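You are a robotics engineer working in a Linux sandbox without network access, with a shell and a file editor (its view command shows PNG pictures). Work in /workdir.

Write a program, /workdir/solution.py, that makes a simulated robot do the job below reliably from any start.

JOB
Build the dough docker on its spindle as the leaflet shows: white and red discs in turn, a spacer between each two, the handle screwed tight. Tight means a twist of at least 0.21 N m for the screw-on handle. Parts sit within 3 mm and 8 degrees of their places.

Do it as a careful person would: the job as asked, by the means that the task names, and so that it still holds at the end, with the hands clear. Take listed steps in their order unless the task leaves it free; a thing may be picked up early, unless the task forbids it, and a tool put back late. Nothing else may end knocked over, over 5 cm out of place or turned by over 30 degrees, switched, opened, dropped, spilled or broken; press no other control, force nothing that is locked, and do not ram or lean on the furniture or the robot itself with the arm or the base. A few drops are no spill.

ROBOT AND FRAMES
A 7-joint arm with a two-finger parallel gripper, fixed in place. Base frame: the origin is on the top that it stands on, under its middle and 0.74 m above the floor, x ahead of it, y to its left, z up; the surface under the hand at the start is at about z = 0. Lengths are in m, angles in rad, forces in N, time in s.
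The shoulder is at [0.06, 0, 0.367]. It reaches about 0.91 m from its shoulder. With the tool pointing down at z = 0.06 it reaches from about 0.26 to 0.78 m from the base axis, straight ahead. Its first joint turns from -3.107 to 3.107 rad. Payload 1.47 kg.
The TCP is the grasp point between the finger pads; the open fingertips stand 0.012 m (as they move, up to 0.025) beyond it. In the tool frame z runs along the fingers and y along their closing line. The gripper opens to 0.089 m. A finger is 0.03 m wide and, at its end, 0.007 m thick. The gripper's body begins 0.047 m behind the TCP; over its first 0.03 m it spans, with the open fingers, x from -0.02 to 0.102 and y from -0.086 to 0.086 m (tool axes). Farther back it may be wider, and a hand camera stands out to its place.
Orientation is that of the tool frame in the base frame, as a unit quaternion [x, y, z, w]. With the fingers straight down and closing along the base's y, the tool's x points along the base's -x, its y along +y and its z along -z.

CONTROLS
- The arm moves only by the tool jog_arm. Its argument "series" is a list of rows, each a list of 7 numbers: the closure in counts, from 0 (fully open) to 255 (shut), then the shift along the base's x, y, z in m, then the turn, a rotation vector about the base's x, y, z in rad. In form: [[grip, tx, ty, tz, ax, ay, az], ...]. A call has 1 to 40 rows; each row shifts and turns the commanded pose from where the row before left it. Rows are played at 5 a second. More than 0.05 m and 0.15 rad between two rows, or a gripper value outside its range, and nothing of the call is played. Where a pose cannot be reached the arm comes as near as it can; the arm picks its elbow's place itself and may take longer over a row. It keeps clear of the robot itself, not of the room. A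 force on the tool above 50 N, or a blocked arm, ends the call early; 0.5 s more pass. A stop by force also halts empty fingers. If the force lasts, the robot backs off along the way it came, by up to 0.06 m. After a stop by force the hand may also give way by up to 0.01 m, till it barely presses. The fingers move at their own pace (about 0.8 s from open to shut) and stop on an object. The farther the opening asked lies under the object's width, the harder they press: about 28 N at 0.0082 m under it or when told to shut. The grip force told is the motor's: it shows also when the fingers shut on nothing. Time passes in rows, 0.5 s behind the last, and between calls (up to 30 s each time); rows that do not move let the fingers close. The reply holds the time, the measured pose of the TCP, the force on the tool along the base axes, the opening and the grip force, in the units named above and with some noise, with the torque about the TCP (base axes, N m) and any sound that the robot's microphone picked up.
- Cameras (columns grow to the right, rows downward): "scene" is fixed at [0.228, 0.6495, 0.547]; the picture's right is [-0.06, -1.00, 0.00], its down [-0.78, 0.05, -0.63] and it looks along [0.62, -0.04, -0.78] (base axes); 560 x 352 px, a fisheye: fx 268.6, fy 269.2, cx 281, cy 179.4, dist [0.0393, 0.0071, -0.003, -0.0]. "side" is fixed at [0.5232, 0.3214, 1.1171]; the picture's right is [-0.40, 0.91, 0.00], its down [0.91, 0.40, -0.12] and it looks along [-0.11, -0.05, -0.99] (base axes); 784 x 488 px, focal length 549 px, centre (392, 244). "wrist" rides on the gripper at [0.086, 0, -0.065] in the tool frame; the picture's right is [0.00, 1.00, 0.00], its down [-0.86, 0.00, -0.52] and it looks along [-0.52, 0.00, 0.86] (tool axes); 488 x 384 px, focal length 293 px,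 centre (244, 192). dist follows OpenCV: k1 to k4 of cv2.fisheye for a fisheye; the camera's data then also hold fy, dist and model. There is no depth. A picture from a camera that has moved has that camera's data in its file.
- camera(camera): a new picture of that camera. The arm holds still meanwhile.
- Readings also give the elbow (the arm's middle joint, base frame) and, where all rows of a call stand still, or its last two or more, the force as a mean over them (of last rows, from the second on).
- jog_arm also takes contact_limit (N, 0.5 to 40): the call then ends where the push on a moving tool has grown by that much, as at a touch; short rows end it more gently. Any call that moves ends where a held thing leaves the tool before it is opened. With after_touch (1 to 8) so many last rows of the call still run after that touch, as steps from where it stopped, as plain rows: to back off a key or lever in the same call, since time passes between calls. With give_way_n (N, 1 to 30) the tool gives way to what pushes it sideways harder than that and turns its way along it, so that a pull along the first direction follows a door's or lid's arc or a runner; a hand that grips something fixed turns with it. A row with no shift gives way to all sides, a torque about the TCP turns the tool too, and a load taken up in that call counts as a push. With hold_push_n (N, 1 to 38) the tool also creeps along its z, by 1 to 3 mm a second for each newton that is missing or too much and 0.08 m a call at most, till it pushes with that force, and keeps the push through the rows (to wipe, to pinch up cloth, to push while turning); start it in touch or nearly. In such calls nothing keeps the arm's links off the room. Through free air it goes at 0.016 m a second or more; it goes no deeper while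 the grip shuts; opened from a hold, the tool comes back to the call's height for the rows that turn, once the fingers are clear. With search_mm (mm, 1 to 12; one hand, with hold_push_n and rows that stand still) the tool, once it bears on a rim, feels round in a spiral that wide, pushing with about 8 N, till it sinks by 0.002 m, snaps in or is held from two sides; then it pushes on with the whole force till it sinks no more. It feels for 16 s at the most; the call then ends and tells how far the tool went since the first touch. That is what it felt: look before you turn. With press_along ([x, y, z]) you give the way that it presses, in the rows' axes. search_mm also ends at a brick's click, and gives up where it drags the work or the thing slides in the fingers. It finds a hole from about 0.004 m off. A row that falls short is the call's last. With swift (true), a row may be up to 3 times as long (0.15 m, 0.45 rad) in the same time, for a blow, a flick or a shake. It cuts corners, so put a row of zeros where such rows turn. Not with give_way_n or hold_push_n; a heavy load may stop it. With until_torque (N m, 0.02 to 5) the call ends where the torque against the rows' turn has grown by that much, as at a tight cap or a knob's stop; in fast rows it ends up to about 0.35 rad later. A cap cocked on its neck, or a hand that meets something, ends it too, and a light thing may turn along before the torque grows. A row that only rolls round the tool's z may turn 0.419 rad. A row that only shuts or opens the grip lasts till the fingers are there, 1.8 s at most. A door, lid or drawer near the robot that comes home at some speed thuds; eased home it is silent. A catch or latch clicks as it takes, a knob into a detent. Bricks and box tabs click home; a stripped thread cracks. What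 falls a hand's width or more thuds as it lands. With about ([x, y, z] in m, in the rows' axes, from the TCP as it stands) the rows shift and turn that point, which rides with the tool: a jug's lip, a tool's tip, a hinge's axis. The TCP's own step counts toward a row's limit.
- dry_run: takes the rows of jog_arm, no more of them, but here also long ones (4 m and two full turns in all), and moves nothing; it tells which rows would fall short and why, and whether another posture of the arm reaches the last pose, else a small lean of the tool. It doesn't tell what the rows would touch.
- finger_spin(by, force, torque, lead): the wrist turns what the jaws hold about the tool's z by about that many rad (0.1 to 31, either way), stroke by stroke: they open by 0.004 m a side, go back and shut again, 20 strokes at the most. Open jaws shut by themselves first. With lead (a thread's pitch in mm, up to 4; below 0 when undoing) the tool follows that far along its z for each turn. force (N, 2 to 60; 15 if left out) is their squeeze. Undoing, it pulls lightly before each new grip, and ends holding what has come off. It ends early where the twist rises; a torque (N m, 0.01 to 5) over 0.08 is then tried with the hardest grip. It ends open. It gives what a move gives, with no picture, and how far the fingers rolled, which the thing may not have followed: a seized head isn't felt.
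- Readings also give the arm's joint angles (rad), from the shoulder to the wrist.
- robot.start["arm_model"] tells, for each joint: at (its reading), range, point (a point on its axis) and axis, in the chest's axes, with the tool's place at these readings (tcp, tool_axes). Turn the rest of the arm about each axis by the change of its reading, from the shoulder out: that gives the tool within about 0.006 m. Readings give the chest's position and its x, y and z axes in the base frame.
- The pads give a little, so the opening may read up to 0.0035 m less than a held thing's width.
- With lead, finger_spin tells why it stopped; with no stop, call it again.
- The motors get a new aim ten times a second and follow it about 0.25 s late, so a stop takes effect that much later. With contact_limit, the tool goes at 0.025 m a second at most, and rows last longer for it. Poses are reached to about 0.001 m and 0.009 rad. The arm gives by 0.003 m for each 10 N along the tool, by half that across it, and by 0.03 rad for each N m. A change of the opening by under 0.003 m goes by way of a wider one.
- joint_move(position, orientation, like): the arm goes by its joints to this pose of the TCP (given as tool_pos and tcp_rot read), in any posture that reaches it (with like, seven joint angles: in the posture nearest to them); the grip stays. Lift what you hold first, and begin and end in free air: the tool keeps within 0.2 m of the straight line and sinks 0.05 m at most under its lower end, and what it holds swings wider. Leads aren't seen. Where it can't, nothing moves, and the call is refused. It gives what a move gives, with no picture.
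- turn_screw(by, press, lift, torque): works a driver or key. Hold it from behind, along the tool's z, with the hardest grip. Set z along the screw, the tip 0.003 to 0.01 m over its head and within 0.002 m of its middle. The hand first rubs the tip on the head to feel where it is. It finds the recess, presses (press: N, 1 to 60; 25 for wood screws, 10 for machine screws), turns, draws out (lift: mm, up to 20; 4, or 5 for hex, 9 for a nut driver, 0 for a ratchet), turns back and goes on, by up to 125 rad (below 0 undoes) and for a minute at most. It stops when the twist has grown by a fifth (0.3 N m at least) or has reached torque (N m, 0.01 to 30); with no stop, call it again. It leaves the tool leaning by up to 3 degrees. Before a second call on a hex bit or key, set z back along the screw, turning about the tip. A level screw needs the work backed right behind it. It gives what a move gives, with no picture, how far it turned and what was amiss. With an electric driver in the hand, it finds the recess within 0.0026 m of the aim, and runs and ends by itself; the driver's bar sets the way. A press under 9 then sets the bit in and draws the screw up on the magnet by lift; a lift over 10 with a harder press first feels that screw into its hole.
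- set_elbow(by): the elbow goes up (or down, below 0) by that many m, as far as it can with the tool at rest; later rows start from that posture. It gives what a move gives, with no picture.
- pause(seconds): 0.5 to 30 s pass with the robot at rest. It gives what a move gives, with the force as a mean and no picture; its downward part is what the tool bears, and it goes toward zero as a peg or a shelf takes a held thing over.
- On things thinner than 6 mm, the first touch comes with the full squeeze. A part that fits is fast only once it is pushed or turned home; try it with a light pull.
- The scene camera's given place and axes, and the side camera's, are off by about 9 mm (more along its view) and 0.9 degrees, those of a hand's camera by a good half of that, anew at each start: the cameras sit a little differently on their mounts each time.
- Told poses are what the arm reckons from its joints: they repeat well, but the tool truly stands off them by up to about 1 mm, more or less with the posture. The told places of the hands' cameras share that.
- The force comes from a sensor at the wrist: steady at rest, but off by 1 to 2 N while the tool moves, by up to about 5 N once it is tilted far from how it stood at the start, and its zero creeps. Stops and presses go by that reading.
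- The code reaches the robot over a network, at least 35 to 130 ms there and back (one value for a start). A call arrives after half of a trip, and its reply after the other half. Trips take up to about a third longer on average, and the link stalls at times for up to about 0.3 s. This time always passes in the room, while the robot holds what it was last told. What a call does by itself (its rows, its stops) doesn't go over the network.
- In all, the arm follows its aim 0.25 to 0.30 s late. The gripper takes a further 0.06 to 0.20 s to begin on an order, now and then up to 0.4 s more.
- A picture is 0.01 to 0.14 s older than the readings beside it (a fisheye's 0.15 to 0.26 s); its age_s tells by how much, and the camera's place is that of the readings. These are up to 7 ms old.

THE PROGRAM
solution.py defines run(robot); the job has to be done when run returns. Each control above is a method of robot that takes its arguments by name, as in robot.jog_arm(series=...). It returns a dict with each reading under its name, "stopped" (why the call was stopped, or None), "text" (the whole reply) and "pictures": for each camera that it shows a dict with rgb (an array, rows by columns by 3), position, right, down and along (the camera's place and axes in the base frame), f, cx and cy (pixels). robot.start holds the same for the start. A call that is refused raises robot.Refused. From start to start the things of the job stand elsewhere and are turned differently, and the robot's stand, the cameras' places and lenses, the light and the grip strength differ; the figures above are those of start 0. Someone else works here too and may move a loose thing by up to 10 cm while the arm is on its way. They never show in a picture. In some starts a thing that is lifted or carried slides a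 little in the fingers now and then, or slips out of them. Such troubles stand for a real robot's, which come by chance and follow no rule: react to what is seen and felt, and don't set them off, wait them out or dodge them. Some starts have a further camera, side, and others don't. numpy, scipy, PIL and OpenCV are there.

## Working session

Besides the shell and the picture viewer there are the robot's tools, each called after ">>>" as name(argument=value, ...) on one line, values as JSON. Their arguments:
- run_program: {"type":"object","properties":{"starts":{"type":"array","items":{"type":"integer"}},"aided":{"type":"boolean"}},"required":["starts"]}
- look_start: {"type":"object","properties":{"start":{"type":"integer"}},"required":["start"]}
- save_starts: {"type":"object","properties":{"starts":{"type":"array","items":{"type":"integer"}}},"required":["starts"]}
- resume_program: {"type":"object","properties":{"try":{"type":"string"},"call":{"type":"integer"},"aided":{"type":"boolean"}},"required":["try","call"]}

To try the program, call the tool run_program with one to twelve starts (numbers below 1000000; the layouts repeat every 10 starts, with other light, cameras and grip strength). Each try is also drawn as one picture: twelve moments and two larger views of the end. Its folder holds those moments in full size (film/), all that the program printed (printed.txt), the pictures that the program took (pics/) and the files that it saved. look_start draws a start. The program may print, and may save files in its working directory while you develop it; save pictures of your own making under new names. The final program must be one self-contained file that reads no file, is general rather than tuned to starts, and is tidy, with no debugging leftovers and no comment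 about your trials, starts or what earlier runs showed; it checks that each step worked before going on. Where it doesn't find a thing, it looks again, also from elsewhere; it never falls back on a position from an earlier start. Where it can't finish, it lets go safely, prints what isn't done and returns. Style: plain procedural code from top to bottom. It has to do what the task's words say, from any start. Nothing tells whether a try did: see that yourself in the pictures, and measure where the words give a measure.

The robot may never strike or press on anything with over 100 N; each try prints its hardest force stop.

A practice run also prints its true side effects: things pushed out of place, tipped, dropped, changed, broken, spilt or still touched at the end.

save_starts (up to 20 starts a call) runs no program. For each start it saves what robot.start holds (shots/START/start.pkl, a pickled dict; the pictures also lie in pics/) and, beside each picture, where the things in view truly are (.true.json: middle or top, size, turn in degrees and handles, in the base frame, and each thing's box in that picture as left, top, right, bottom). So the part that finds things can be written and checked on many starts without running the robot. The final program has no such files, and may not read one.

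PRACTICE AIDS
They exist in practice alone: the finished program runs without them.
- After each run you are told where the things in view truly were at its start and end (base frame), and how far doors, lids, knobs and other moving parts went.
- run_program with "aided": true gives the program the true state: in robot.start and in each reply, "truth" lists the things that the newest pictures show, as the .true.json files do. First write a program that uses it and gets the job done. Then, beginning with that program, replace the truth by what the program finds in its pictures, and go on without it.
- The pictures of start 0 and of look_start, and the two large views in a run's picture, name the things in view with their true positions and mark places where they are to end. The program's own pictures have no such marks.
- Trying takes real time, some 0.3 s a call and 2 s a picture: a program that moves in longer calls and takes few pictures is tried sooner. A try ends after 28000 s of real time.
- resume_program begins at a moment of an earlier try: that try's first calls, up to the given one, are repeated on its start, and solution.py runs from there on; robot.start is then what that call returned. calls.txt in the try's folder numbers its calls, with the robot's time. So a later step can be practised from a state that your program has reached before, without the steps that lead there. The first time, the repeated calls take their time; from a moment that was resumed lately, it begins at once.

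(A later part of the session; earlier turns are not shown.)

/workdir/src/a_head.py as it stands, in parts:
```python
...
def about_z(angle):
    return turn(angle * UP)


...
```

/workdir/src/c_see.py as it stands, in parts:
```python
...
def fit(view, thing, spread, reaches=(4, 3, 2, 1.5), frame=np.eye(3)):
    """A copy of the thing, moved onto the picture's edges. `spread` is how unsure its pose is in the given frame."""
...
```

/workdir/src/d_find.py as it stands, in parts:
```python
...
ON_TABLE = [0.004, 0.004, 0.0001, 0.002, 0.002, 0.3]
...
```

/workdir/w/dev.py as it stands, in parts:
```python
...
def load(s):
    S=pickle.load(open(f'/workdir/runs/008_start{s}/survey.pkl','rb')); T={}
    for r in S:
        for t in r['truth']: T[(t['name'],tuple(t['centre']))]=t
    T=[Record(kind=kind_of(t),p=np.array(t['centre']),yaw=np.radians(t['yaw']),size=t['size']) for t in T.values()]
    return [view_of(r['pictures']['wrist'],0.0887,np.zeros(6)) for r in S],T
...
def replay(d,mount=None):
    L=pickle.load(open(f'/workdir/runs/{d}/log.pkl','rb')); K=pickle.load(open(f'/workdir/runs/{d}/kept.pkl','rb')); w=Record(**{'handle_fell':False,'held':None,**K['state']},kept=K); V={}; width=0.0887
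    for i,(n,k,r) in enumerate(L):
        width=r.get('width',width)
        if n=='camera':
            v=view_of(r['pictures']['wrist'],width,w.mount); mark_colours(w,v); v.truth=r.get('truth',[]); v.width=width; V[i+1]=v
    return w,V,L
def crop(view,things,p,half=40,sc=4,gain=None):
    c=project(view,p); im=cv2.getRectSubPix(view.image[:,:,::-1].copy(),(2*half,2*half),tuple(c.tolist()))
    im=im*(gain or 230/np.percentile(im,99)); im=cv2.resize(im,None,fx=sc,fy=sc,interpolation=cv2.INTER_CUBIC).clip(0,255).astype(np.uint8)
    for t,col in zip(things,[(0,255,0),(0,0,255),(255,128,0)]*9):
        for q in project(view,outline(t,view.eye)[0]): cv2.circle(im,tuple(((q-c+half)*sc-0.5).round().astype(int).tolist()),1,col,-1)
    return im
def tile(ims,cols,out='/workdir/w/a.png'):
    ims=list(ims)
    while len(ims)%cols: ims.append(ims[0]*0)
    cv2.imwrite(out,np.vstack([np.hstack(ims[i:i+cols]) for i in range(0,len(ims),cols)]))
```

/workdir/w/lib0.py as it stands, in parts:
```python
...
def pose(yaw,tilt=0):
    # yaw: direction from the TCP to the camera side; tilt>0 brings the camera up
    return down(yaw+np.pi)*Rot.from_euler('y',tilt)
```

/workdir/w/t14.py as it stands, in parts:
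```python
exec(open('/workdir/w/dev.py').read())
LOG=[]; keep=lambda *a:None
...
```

View /workdir/runs/014_start14/film.png

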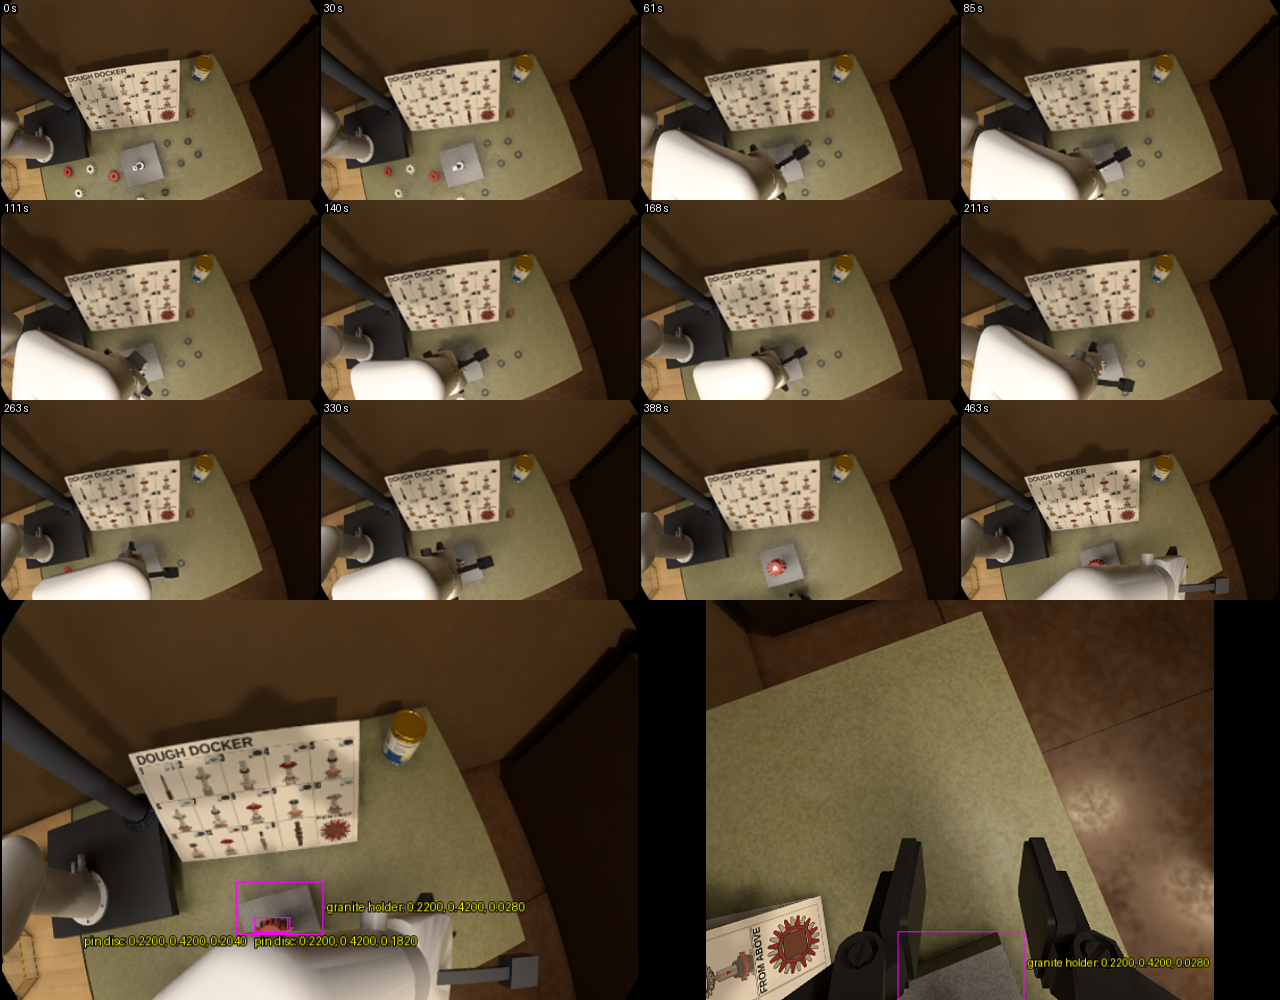

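```bash
cd /workdir && cat > w/t11.py <<'E'
exec(open('/workdir/w/dev.py').read()); dbg=lambda *a:None
K=pickle.load(open('runs/014_start14/kept.pkl','rb')); K['state']=pickle.load(open('runs/013_start14/kept.pkl','rb'))['w_197']; pickle.dump(K,open('runs/014_start14/kept.pkl','wb'))
w,V,L=replay('014_start14'); ims=[];raw=[]
for i in (12,15,17,20,32):
    v=V[i]; t=[x for x in v.truth if 'handle' in x['name']][0]; yaw=np.radians(-139 if i<30 else 110)
    f=fit(v,Record(kind='toppled',pose=(np.r_[t['centre'][:2],0.01375],about_z(yaw))),ON_TABLE); print(i,f.pose[0],f.score,t['centre'])
    h=int(0.055*v.f/np.linalg.norm(f.pose[0]-v.eye)); ims.append(cv2.resize(crop(v,[f],f.pose[0],h,4),(320,320),interpolation=cv2.INTER_AREA)); raw.append(cv2.resize(crop(v,[],f.pose[0],h,4),(320,320)))
tile(ims+raw,5)
E
python w/t11.py; tail -5 runs/014_start14/dbg.txt | cut -c1-200
```

```text
12 [0.4201 0.4513 0.0138] 0.6884773315992515 [0.42, 0.453, 0.014]
15 [0.42   0.4523 0.0138] 0.46979404289145077 [0.42, 0.453, 0.014]
17 [0.4206 0.4526 0.0138] 0.6145868753749838 [0.42, 0.453, 0.014]
20 [0.4204 0.4528 0.0138] 0.4620998312341272 [0.42, 0.453, 0.014]
32 [0.3978 0.4475 0.0138] 0.5578356056110868 [0.397, 0.447, 0.014]
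[65]   TOPPLED [0.0606 1.0766 0.0137] 83 [0.19, 0.15, 0.14, 0.11, 0.13, 0.18]
[65]   TOPPLED [0.5573 0.3962 0.0137] 67 [0.08, 0.1, 0.14, 0.09, 0.09, 0.12]
[65]   TOPPLED [0.3986 0.9369 0.0698] -2 [0.32, 0.33, 0.3, 0.38, 0.37, 0.4]
[65]   TOPPLED [0.1012 1.0233 0.0697] 95 [0.14, 0.14, 0.12, 0.12, 0.11, 0.12]
[65]   TOPPLED [0.5211 0.4252 0.0697] 63 [0.16, 0.11, 0.12, 0.11, 0.09, 0.11]
```

View /workdir/w/a.png

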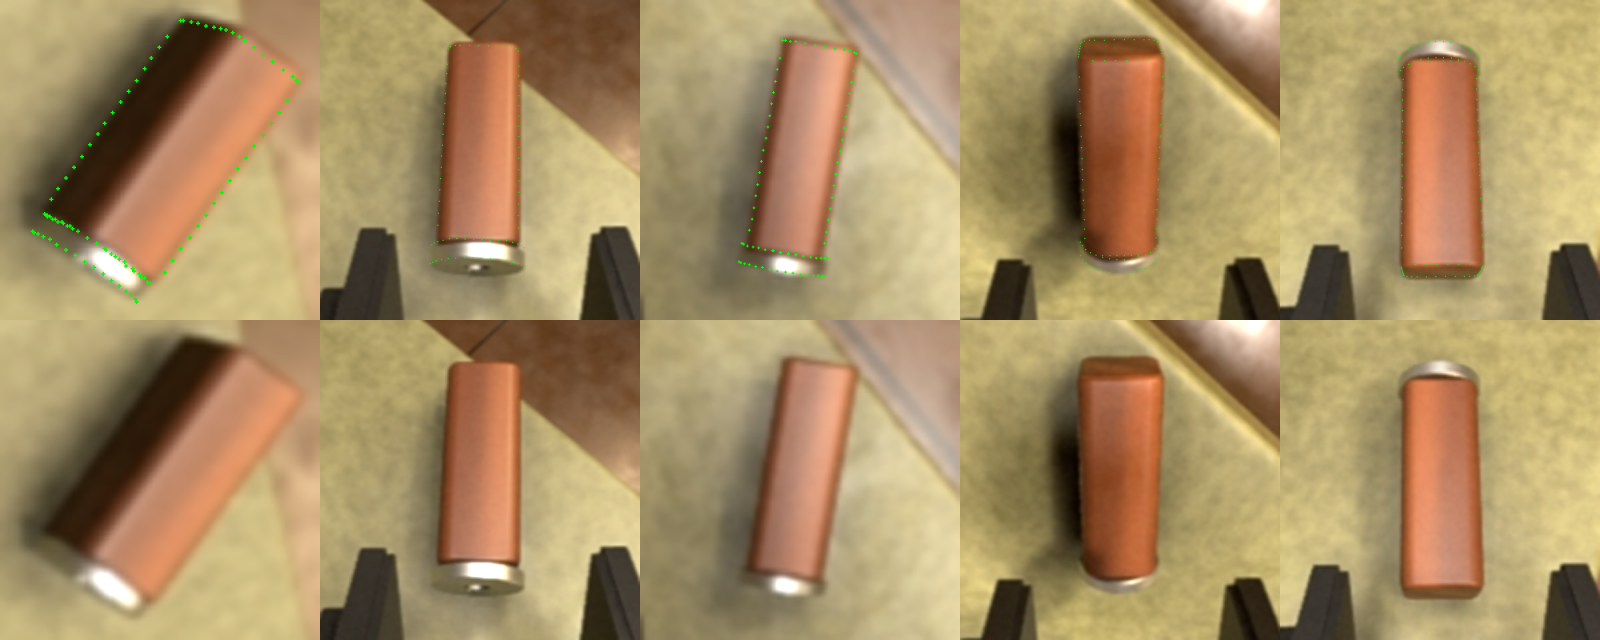

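```bash
cd /workdir && ls src w && wc -l src/*.py && cat src/a_head.py src/b_move.py src/c_see.py
```

```text
src:
a_head.py
b_move.py
c_see.py
d_find.py
e_plan.py
f_survey.py
g_pick.py
h_mount.py
y_run.py

w:
a.png
b.png
ba0.py
brief.sh
build.sh
dev.py
e1.py
e2.py
e3.py
e4.py
e5.py
e6.py
e7.py
ed.py
harness.py
k.py
lib0.py
m_scene.png
m_side.png
m_wrist.png
mont.py
o1.txt
o2.txt
odd.sh
r.py
resume.py
s1.py
sheet.py
t1.py
t10.py
t11.py
t12.py
t13.py
t14.py
t2.py
t3.py
t4.py
t5.py
t6.py
t7.py
t8.py
t9.py
vis0.py
vis1.py
z.py
  123 src/a_head.py
   83 src/b_move.py
  247 src/c_see.py
  190 src/d_find.py
  191 src/e_plan.py
  134 src/f_survey.py
  144 src/g_pick.py
  210 src/h_mount.py
   31 src/y_run.py
 1353 total
"""Builds the dough docker: white and red pin discs in turn, a spacer between each two, the handle on top.

The wrist camera finds the parts and is calibrated on them. Each part is gripped, measured in the
fingers, lined up with the spindle and guided down it; the handle is then screwed tight.
Lengths are in m and angles in rad. A pose is a pair: position and matrix of axes, in the base frame.
"""
from types import SimpleNamespace as Record

import cv2
import numpy as np
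from scipy.optimize import least_squares
from scipy.spatial.transform import Rotation

ORDER = ["white", "spacer", "red", "spacer", "white", "spacer", "red", "spacer", "white", "spacer", "red"]
NAME = {"white": "white disc", "red": "red disc", "spacer": "spacer", "handle": "handle", "toppled": "handle"}
TIGHT, THREAD_PITCH = 0.3, 1.25  # N m, with a margin over the 0.21 asked for; mm

# The parts. A loose part's origin is its middle; the spindle's is on the table, under its axis.
# "toppled" is the handle lying on its side, with x toward its threaded end. A hand that leans past FIRM_TILT regrips.
HEIGHT = {"white": 0.012, "red": 0.012, "spacer": 0.010, "handle": 0.077, "toppled": 0.0275}
RADIUS = {"white": 0.029, "red": 0.029, "spacer": 0.016, "handle": 0.016, "toppled": 0.04}
GRIP_WIDTH = {"white": 0.0565, "red": 0.0565, "spacer": 0.0315, "handle": 0.0255, "toppled": 0.0255}
FIRM_TILT = {"white": 0.3, "red": 0.3, "spacer": 0.6, "handle": 0.0, "toppled": -1.0}
TOPPLE = Rotation.from_euler("y", -92, degrees=True).as_matrix()
PIN_PHASE = {"white": 0.0, "red": np.pi / 12}
HOLDER_HALF, HOLDER_TOP = 0.078, 0.056
COLLAR_TOP, SHAFT_TOP, STUD_TOP = 0.0885, 0.2082, 0.227
LEAFLET_WIDTH, LEAFLET_LENGTH, LEAFLET_SLOPE = 0.42, 0.297, 1.10

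# The robot.
SHOULDER = np.array([0.06, 0.0, 0.367])
UPPER_ARM, FOREARM, WRIST_BACK, WRIST_ASIDE = 0.2977, 0.3512, 0.247, 0.076
WRIST_NEAREST, WRIST_FARTHEST = 0.16, 0.643
FULL_OPENING, PALM = 0.0887, 0.047
CAMERA_PLACE = np.array([0.0863, 0.0, -0.0645])
CAMERA_AXES = np.array([[0.0, 1.0, 0.0], [-0.856, 0.0, -0.517], [-0.517, 0.0, 0.856]]).T
UP = np.array([0.0, 0.0, 1.0])

SAFE_HEIGHT, HOVER, STANDOFF, MAP_CELL = 0.37, 0.255, 0.085, 0.005


class Trouble(Exception):
    """A step that can't be finished."""


# ---------------------------------------------------------------- geometry

def unit(v):
    return v / np.linalg.norm(v, axis=-1, keepdims=True)


def wrap(angle, period=2 * np.pi):
    return (angle + period / 2) % period - period / 2


def turn(vector):
    return cv2.Rodrigues(np.asarray(vector, float))[0]


def turn_vector(axes):
    return Rotation.from_matrix(axes).as_rotvec()


def about_z(angle):
    return turn(angle * UP)


def heading(angle):
    angle = np.asarray(angle, float)
    return np.stack([np.cos(angle), np.sin(angle), 0 * angle], -1)


def yaw_of(axes):
    return np.arctan2(axes[1, 0], axes[0, 0])


def swing_to(a, b):
    """The shortest turn that takes direction a to direction b."""
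    axis = np.cross(a, b)
    return axis / max(np.linalg.norm(axis), 1e-9) * np.arctan2(np.linalg.norm(axis), a @ b)


def hand_axes(yaw, tilt=0.0):
    """Tool axes pointing down with the camera on the side `yaw`; a positive tilt raises the camera."""
    return about_z(yaw) @ np.diag([1.0, -1.0, -1.0]) @ turn([0, tilt, 0])


def azimuth(p):
    return np.arctan2(p[1] - SHOULDER[1], p[0] - SHOULDER[0])


def distance_out(p):
    return np.hypot(p[0] - SHOULDER[0], p[1] - SHOULDER[1])


def to_polar(pose):
    """Distance, azimuth and height about the first joint, the wrist's twist, and the sideways and inward lean."""
    p, axes = pose
    local = about_z(-azimuth(p)) @ axes
    lean = swing_to(-UP, local[:, 2])
    return np.array([distance_out(p), azimuth(p), p[2], yaw_of(turn(-lean) @ local), lean[0], lean[1]])


def from_polar(polar):
    r, az, z, twist, sideways, inward = polar
    p = SHOULDER * [1, 1, 0] + r * heading(az) + z * UP
    return p, about_z(az) @ turn([sideways, inward, 0]) @ hand_axes(twist)


def wrist_point(pose):
    p, axes = pose
    out = heading(azimuth(p))
    return p - WRIST_BACK * axes[:, 2] - WRIST_ASIDE * unit(out - (out @ axes[:, 2]) * axes[:, 2])


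def stretch(pose):
    return np.linalg.norm(wrist_point(pose) - SHOULDER)


def fingertip(opening):
    """How far the fingertips stand beyond the TCP; they advance as they close."""
    return np.sqrt(0.055 ** 2 - (opening / 2 - 0.0089) ** 2) - 0.03


# ---------------------------------------------------------------- moving

def note(w, reply, trust=1.0):
    """Takes in a reply. The aim follows the measured pose slowly in free moves, which evens out joint play."""
    w.reading = reply
    w.pose = np.array(reply["tool_pos"]) + w.offset, Rotation.from_quat(reply["tcp_rot"]).as_matrix()
    p, axes = w.aim
    w.aim = p + trust * (w.pose[0] - p), turn(trust * turn_vector(w.pose[1] @ axes.T)) @ axes


def rows_through(start, poses, grip, step):
    rows = []
    for pose in poses:
        shift, rotation = pose[0] - start[0], turn_vector(pose[1] @ start[1].T)
        n = int(max(1, np.ceil(np.linalg.norm(shift) / step), np.ceil(np.linalg.norm(rotation) / 0.145)))
        rows += [[grip, *(shift / n).tolist(), *(rotation / n).tolist()]] * n
        start = pose
    return rows


def move(w, poses, step=0.048, **options):
    """Goes through the poses in straight lines and settles. Returns whether it got to the end."""
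    rows = rows_through(w.aim, poses, w.grip, step) + [[w.grip, 0, 0, 0, 0, 0, 0]]
    for first in range(0, len(rows), 40):
        reply = w.robot.jog_arm(series=rows[first:first + 40], **options)
        if reply["stopped"] or "out of reach" in reply["text"]:
            note(w, reply)
            if np.linalg.norm(w.pose[0] - poses[-1][0]) > 0.003 or reply["stopped"]:
                return False
            return first + 40 >= len(rows)
    w.aim = poses[-1]
    note(w, reply, 0.3)
    return True


def shift(w, vector, **options):
    return move(w, [(w.aim[0] + vector, w.aim[1])], **options)


def counts(opening):
    return int(round(255 * (1 - np.clip(opening / FULL_OPENING, 0, 1))))


def set_fingers(w, opening):
    w.grip = counts(opening)
    note(w, w.robot.jog_arm(series=[[w.grip, 0, 0, 0, 0, 0, 0]] * 3), 0.0)
    return w.reading["width"]


def sweep(poses):
    """A path through the poses that swings round the base, leaning the hand where the elbow would fold up."""
    path = []
    for start, goal in zip(poses, poses[1:]):
        a, b = to_polar(start), to_polar(goal)
        d = b - a
        length = np.linalg.norm([d[0], d[1] * max(a[0], b[0]), d[2]])
        n = int(np.ceil(max(length / 0.042, (abs(d[1] + d[3]) + np.linalg.norm(d[4:])) / 0.14, 1)))
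        for i in range(1, n):
            polar = a + d * i / n
            while stretch(from_polar(polar)) < WRIST_NEAREST and polar[5] < 0.7:
                polar[5] += 0.02
            path.append(from_polar(polar))
        path.append(goal)
    return path


def take_plain_posture(w):
    """Brings the hand high up, camera outward, with the elbow straight above the line from shoulder to wrist."""
    az = float(np.clip(azimuth(w.pose[0]), -1.3, 1.3))
    if w.pose[0][2] < 0.33:
        shift(w, (0.33 - w.pose[0][2]) * UP)
    for r in (0.42, 0.5, 0.36):
        p, axes = from_polar([r, az, 0.42, 0, 0, -0.3])
        try:
            reply = w.robot.joint_move(position=p.tolist(), orientation=Rotation.from_matrix(axes).as_quat().tolist(),
                                       like=[az, -0.4, 0.0, 2.3, 0.0, 1.0, 0.0])
        except w.robot.Refused:
            continue
        note(w, reply)
        return
    move(w, sweep([w.aim, from_polar([0.42, az, 0.42, 0, 0, -0.3])]))



# ---------------------------------------------------------------- pictures

def view_of(picture, opening, mount):
    u, _, vt = np.linalg.svd(np.c_[picture["right"], picture["down"], picture["along"]])
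    view = Record(told=(np.array(picture["position"], float), u @ vt), f=picture["f"],
                  centre=np.array([picture["cx"], picture["cy"]]) - 0.5,
                  image=cv2.GaussianBlur(picture["rgb"].astype(np.float32), (0, 0), 0.6))
    axes = view.told[1] @ CAMERA_AXES.T
    view.tool = view.told[0] - axes @ CAMERA_PLACE, axes
    view.tones = np.log(view.image + 10)
    place_camera(view, mount)
    view.clear = np.zeros(view.image.shape[:2], np.float32)
    view.clear[3:-3, 3:-3] = 1
    tip = fingertip(opening)
    for side in (-1, 1):
        finger = np.array([[x, side * (opening / 2 + y), z] for x in (-0.016, 0.017)
                           for y, z in ((0, tip), (0.008, tip), (0, tip - 0.065), (0.035, tip - 0.065))])
        corners = project(view, view.tool[0] + finger @ axes.T)
        cv2.fillConvexPoly(view.clear, cv2.convexHull(corners.round().astype(np.int32)), 0)
    return view


def place_camera(view, mount):
    p, axes = view.told
    view.eye, view.axes = p + axes @ mount[:3], axes @ turn(mount[3:])


def project(view, points):
    q = (points - view.eye) @ view.axes
    return view.centre + view.f * q[..., :2] / np.maximum(q[..., 2:], 1e-3)


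def sample(image, pixels, method=cv2.INTER_LINEAR):
    """The image's values at the pixels, and zero outside it."""
    grid = np.clip(pixels, -9, 9999).reshape(len(pixels), -1, 2).astype(np.float32)
    return cv2.remap(image, grid, None, method).reshape(pixels.shape[:-1] + image.shape[2:])


def plan_of(view, z, cell):
    """The pixels of a level grid at height z over what the view shows nearby, and the grid's points."""
    rows, columns = view.clear.shape
    corners = np.array([[0, 0], [columns, 0], [0, rows], [columns, rows]])
    rays = unit(np.c_[(corners - view.centre) / view.f, np.ones(4)] @ view.axes.T)
    ends = view.eye[:2] + rays[:, :2] * view.eye[2] / np.maximum(-rays[:, 2:], 0.3)
    low = np.clip(np.minimum(ends.min(0), view.eye[:2]), view.eye[:2] - 0.5, None)
    high = np.clip(np.maximum(ends.max(0), view.eye[:2]), None, view.eye[:2] + 0.5)
    x, y = np.meshgrid(np.arange(low[0], high[0], cell), np.arange(low[1], high[1], cell))
    points = np.dstack([x, y, 0 * x + z])
    return project(view, points), points


def smoothed(view, cell):
    return cv2.GaussianBlur(view.tones, (0, 0), max(0.4 * cell * view.f / view.eye[2], 0.3))


def stencil(radius, cell):
    """The offsets of a square filter's cells, as complex numbers."""
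    steps = np.arange(-int(radius / cell), int(radius / cell) + 1) * cell
    return steps[None] + 1j * steps[:, None]


def filtered(plan, kernel):
    return cv2.filter2D(plan, -1, kernel.astype(np.float32), borderType=cv2.BORDER_CONSTANT)


def edge_field(view, pixels, cell):
    """Per grid cell, the direction across its edge as a doubled angle; faint edges count for little."""
    plan = sample(smoothed(view, cell), pixels)
    gx, gy = cv2.Sobel(plan, -1, 1, 0) / 8, cv2.Sobel(plan, -1, 0, 1) / 8
    weight = cv2.erode(sample(view.clear, pixels), None, iterations=2) / ((gx ** 2 + gy ** 2).sum(2) + 0.003)
    return (gx ** 2 - gy ** 2).sum(2) * weight, (2 * gx * gy).sum(2) * weight


def match_edges(field, weight, normal):
    kernel = weight / weight.sum() * unit_complex(normal) ** 2
    return filtered(field[0], kernel.real) + filtered(field[1], kernel.imag)


def unit_complex(z):
    return z / np.maximum(abs(z), 1e-9)


def peaks(score, least, most=12):
    rows, columns = np.nonzero((score > least) & (score == cv2.dilate(score, np.ones((15, 15)))))
    return sorted(zip(rows, columns), key=lambda at: -score[at])[:most]


# ---------------------------------------------------------------- outlines of the things

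def circle(radius, z, count):
    normals = heading((np.arange(count) + 0.5) * 2 * np.pi / count)
    return radius * normals + z * UP, np.cross(UP, normals), normals


def square(half, z, count, share):
    normals = np.repeat(heading(np.arange(4) * np.pi / 2), count, 0)
    tangents = np.cross(UP, normals)
    along = np.tile(np.linspace(-share, share, count), 4)[:, None]
    return half * (normals + along * tangents) + z * UP, tangents, normals


def upright(foot, low, high, count):
    return foot + np.linspace(low, high, count)[:, None] * UP, np.tile(UP, (count, 1))


def seen_through(points, eye, z, radius):
    """Whether the sight lines to the points cross height z within the radius of the axis."""
    crossing = points + (z - points[:, 2:]) / (eye[2] - points[:, 2:]) * (eye - points)
    return np.hypot(crossing[:, 0], crossing[:, 1]) < radius


def behind_post(points, eye, radius, top):
    way = eye - points
    share = -np.sum(points[:, :2] * way[:, :2], 1) / np.sum(way[:, :2] ** 2, 1)
    nearest = points + np.clip(share, 0, 1)[:, None] * way
    return (np.hypot(nearest[:, 0], nearest[:, 1]) < radius) & (nearest[:, 2] < top + radius)


def disc_outline(eye, phase):
    pieces = [(*circle(0.0189, 0.0057, 48)[:2], True), (*square(0.0073, 0.006, 7, 0.7)[:2], True)]
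    pins = heading(phase + np.arange(12) * np.pi / 6)
    across = unit(np.cross(pins, eye - 0.025 * pins))
    edges = [(pins * r + side * across * (0.002 - 0.15 * (r - 0.0245)), pins - 0.15 * side * across)
             for r in (0.0225, 0.0245, 0.0265) for side in (-1, 1)] + [(0.0293 * pins, across)]
    return pieces + [(points, tangents, ~seen_through(points, eye, 0.006, 0.0208)) for points, tangents in edges]


def spacer_outline(eye):
    outer, inner, half = 0.0159, 0.0105, 0.0046
    foot, bore = circle(outer, -half, 48), circle(inner, -half, 36)
    return [(*circle(outer, half, 48)[:2], True), (*circle(inner, half, 36)[:2], True),
            (*foot[:2], np.sum(foot[2] * unit(eye - foot[0]), 1) > 0.12), (*bore[:2], seen_through(bore[0], eye, half, 0.0098))]


def handle_outline(eye):
    half, corner, top, foot = 0.0125, 0.0036, 0.0378, -0.031

    def facing(piece):
        return np.sum(piece[2] * unit(eye - piece[0]), 1) > 0.1

    upper, lower = square(half, top, 6, 0.65), square(half, foot, 6, 0.5)
    flange, sole, arcs = circle(0.015, foot, 36), circle(0.015, foot - 0.006, 36), circle(corner, top, 12)
    arcs = arcs[0] + np.sign(arcs[2]) * (half - corner), arcs[1], arcs[2]
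    aside, end_on = np.hypot(eye[0], eye[1]), unit(eye - top * UP)[2] > 0.1
    pieces = [(*upper[:2], facing(upper) | end_on), (*lower[:2], facing(lower)), (*arcs[:2], facing(arcs) != end_on),
              (*flange[:2], facing(flange)), (*sole[:2], facing(sole) & (aside > eye[2]))]
    for side in (-1, 1):
        normal = about_z(side * np.arccos(min(0.014 / aside, 1))) @ unit(eye * [1, 1, 0])
        pieces.append((*upright(np.sign(normal) * (half - corner) + corner * normal, -0.026, 0.032, 16), aside > 0.2 * eye[2]))
    return pieces


def spindle_outline(eye, stack_top):
    half, toward = 0.0068, unit(eye * [1, 1, 0])
    bare = stack_top <= COLLAR_TOP
    shoulder, collar, holder = square(half, SHAFT_TOP, 6, 0.7), circle(0.0149, COLLAR_TOP, 36), square(0.077, 0.0557, 14, 0.9)
    tip = circle(0.003, STUD_TOP, 16)
    pieces = [(*shoulder[:2], ~behind_post(shoulder[0], eye, 0.005, STUD_TOP) & (stack_top < SHAFT_TOP)),
              (*collar[:2], ~behind_post(collar[0], eye, 0.011, STUD_TOP) & bare),
              (*holder[:2], ~behind_post(holder[0], eye, 0.016 if bare else 0.031, STUD_TOP if bare else stack_top)),
              (*tip[:2], tip[2] @ toward < -0.3)]
    for x in (-half, half):
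        for y in (-half, half):
            points, tangents = upright(np.array([x, y, 0]), 0.095, 0.2, 22)
            outermost = (x * eye[0] > half ** 2) != (y * eye[1] > half ** 2)
            pieces.append((points, tangents, outermost & (points[:, 2] > stack_top + 0.003)))
    return pieces + [(*upright(side * 0.0039 * np.cross(UP, toward), 0.216, 0.223, 6), True) for side in (-1, 1)]


def outline(thing, eye):
    """Points on the edges that the eye can see, and their tangents, in the base frame."""
    p, axes = thing.pose
    axes = axes @ TOPPLE if thing.kind == "toppled" else axes
    local = (eye - p) @ axes
    if thing.kind == "spindle":
        pieces = spindle_outline(local, thing.stack_top)
    elif thing.kind in ("handle", "toppled"):
        pieces = handle_outline(local)
    elif thing.kind == "spacer":
        pieces = spacer_outline(local)
    else:
        pieces = disc_outline(local, PIN_PHASE[thing.kind])
    visible = np.concatenate([np.broadcast_to(shown, len(points)) for points, _, shown in pieces])
    points, tangents = (np.vstack([piece[i] for piece in pieces])[visible] for i in (0, 1))
    if getattr(thing, "threaded", False):
        shown = ~behind_post(points, local, 0.009, SHAFT_TOP - p[2])
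        points, tangents = points[shown], tangents[shown]
    return p + points @ axes.T, tangents @ axes.T


# ---------------------------------------------------------------- fitting outlines to pictures

def match_outline(view, thing, reach):
    """Looks for an edge within `reach` pixels of each outline point.

    Gives the points, how far each is off its edge in pixels, that offset's gradient in space, and the edges' clarity.
    """
    points, tangents = outline(thing, view.eye)
    pixels = project(view, points)
    along = unit(project(view, points + 1e-4 * tangents) - pixels + 1e-12)
    across = along @ [[0, 1], [-1, 0]]
    steps = np.arange(-reach - 1.5, reach + 1.6, 0.5)
    grid = pixels[:, None, None] + steps[:, None, None] * across[:, None, None] + np.c_[-1:2] * along[:, None, None]
    profile = sample(view.image, grid, cv2.INTER_CUBIC).mean(2)
    slope, steps = np.linalg.norm(profile[:, 2:] - profile[:, :-2], axis=2), steps[2:-2]
    before, here, after = slope[:, :-2], slope[:, 1:-1], slope[:, 2:]
    merit = here * (here >= before) * (here > after) * np.exp(-0.5 * (steps / reach) ** 2)
    best = np.arange(len(points)), merit.argmax(1)
    bend = np.minimum(before[best] - 2 * here[best] + after[best], -1e-6)
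    offset = np.clip(-steps[best[1]] - 0.25 * (before[best] - after[best]) / bend, -reach - 1, reach + 1)
    clarity = np.minimum(here[best] / (4 + 0.12 * profile.mean((1, 2))), 1) * (merit[best] > 0)
    q = (points - view.eye) @ view.axes
    depth = np.maximum(q[:, 2:], 1e-3)
    gradient = view.f / depth * np.c_[across, -np.sum(across * q[:, :2], 1, keepdims=True) / depth] @ view.axes.T
    shown = sample(view.clear, grid[:, [0, -1], 1]).min(1) > 0.9
    return Record(points=points[shown], offset=offset[shown], gradient=gradient[shown], clarity=clarity[shown],
                  share=shown.mean())


def edge_weights(match, offset, reach):
    return match.clarity ** 2 / (1 + (offset / (0.3 * reach)) ** 2) / 0.7 ** 2


def levers(match, pivot):
    """How the offsets change as the outline shifts, and turns about the pivot."""
    return np.c_[match.gradient, np.cross(match.points - pivot, match.gradient)]


def fit(view, thing, spread, reaches=(4, 3, 2, 1.5), frame=np.eye(3)):
    """A copy of the thing, moved onto the picture's edges. `spread` is how unsure its pose is in the given frame."""
    found = Record(**vars(thing))
    to_frame = np.kron(np.eye(2), frame.T)
    stiffness = to_frame.T @ np.diag(np.asarray(spread, float) ** -2) @ to_frame
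    for reach in reaches:
        p, axes = found.pose
        match = match_outline(view, found, reach)
        slopes, step = levers(match, p), np.zeros(6)
        drift = np.r_[p - thing.pose[0], turn_vector(axes @ thing.pose[1].T)]
        for _ in range(3):
            weighted = slopes.T * edge_weights(match, match.offset + slopes @ step, reach)
            step = -np.linalg.solve(weighted @ slopes + stiffness, weighted @ match.offset + stiffness @ drift)
        found.pose = p + step[:3], turn(step[3:]) @ axes
    agreement = match.clarity * np.exp(-((match.offset + slopes @ step) / 0.7) ** 2)
    found.score, found.share = agreement.sum() / max(len(agreement), 40), match.share
    return found
```

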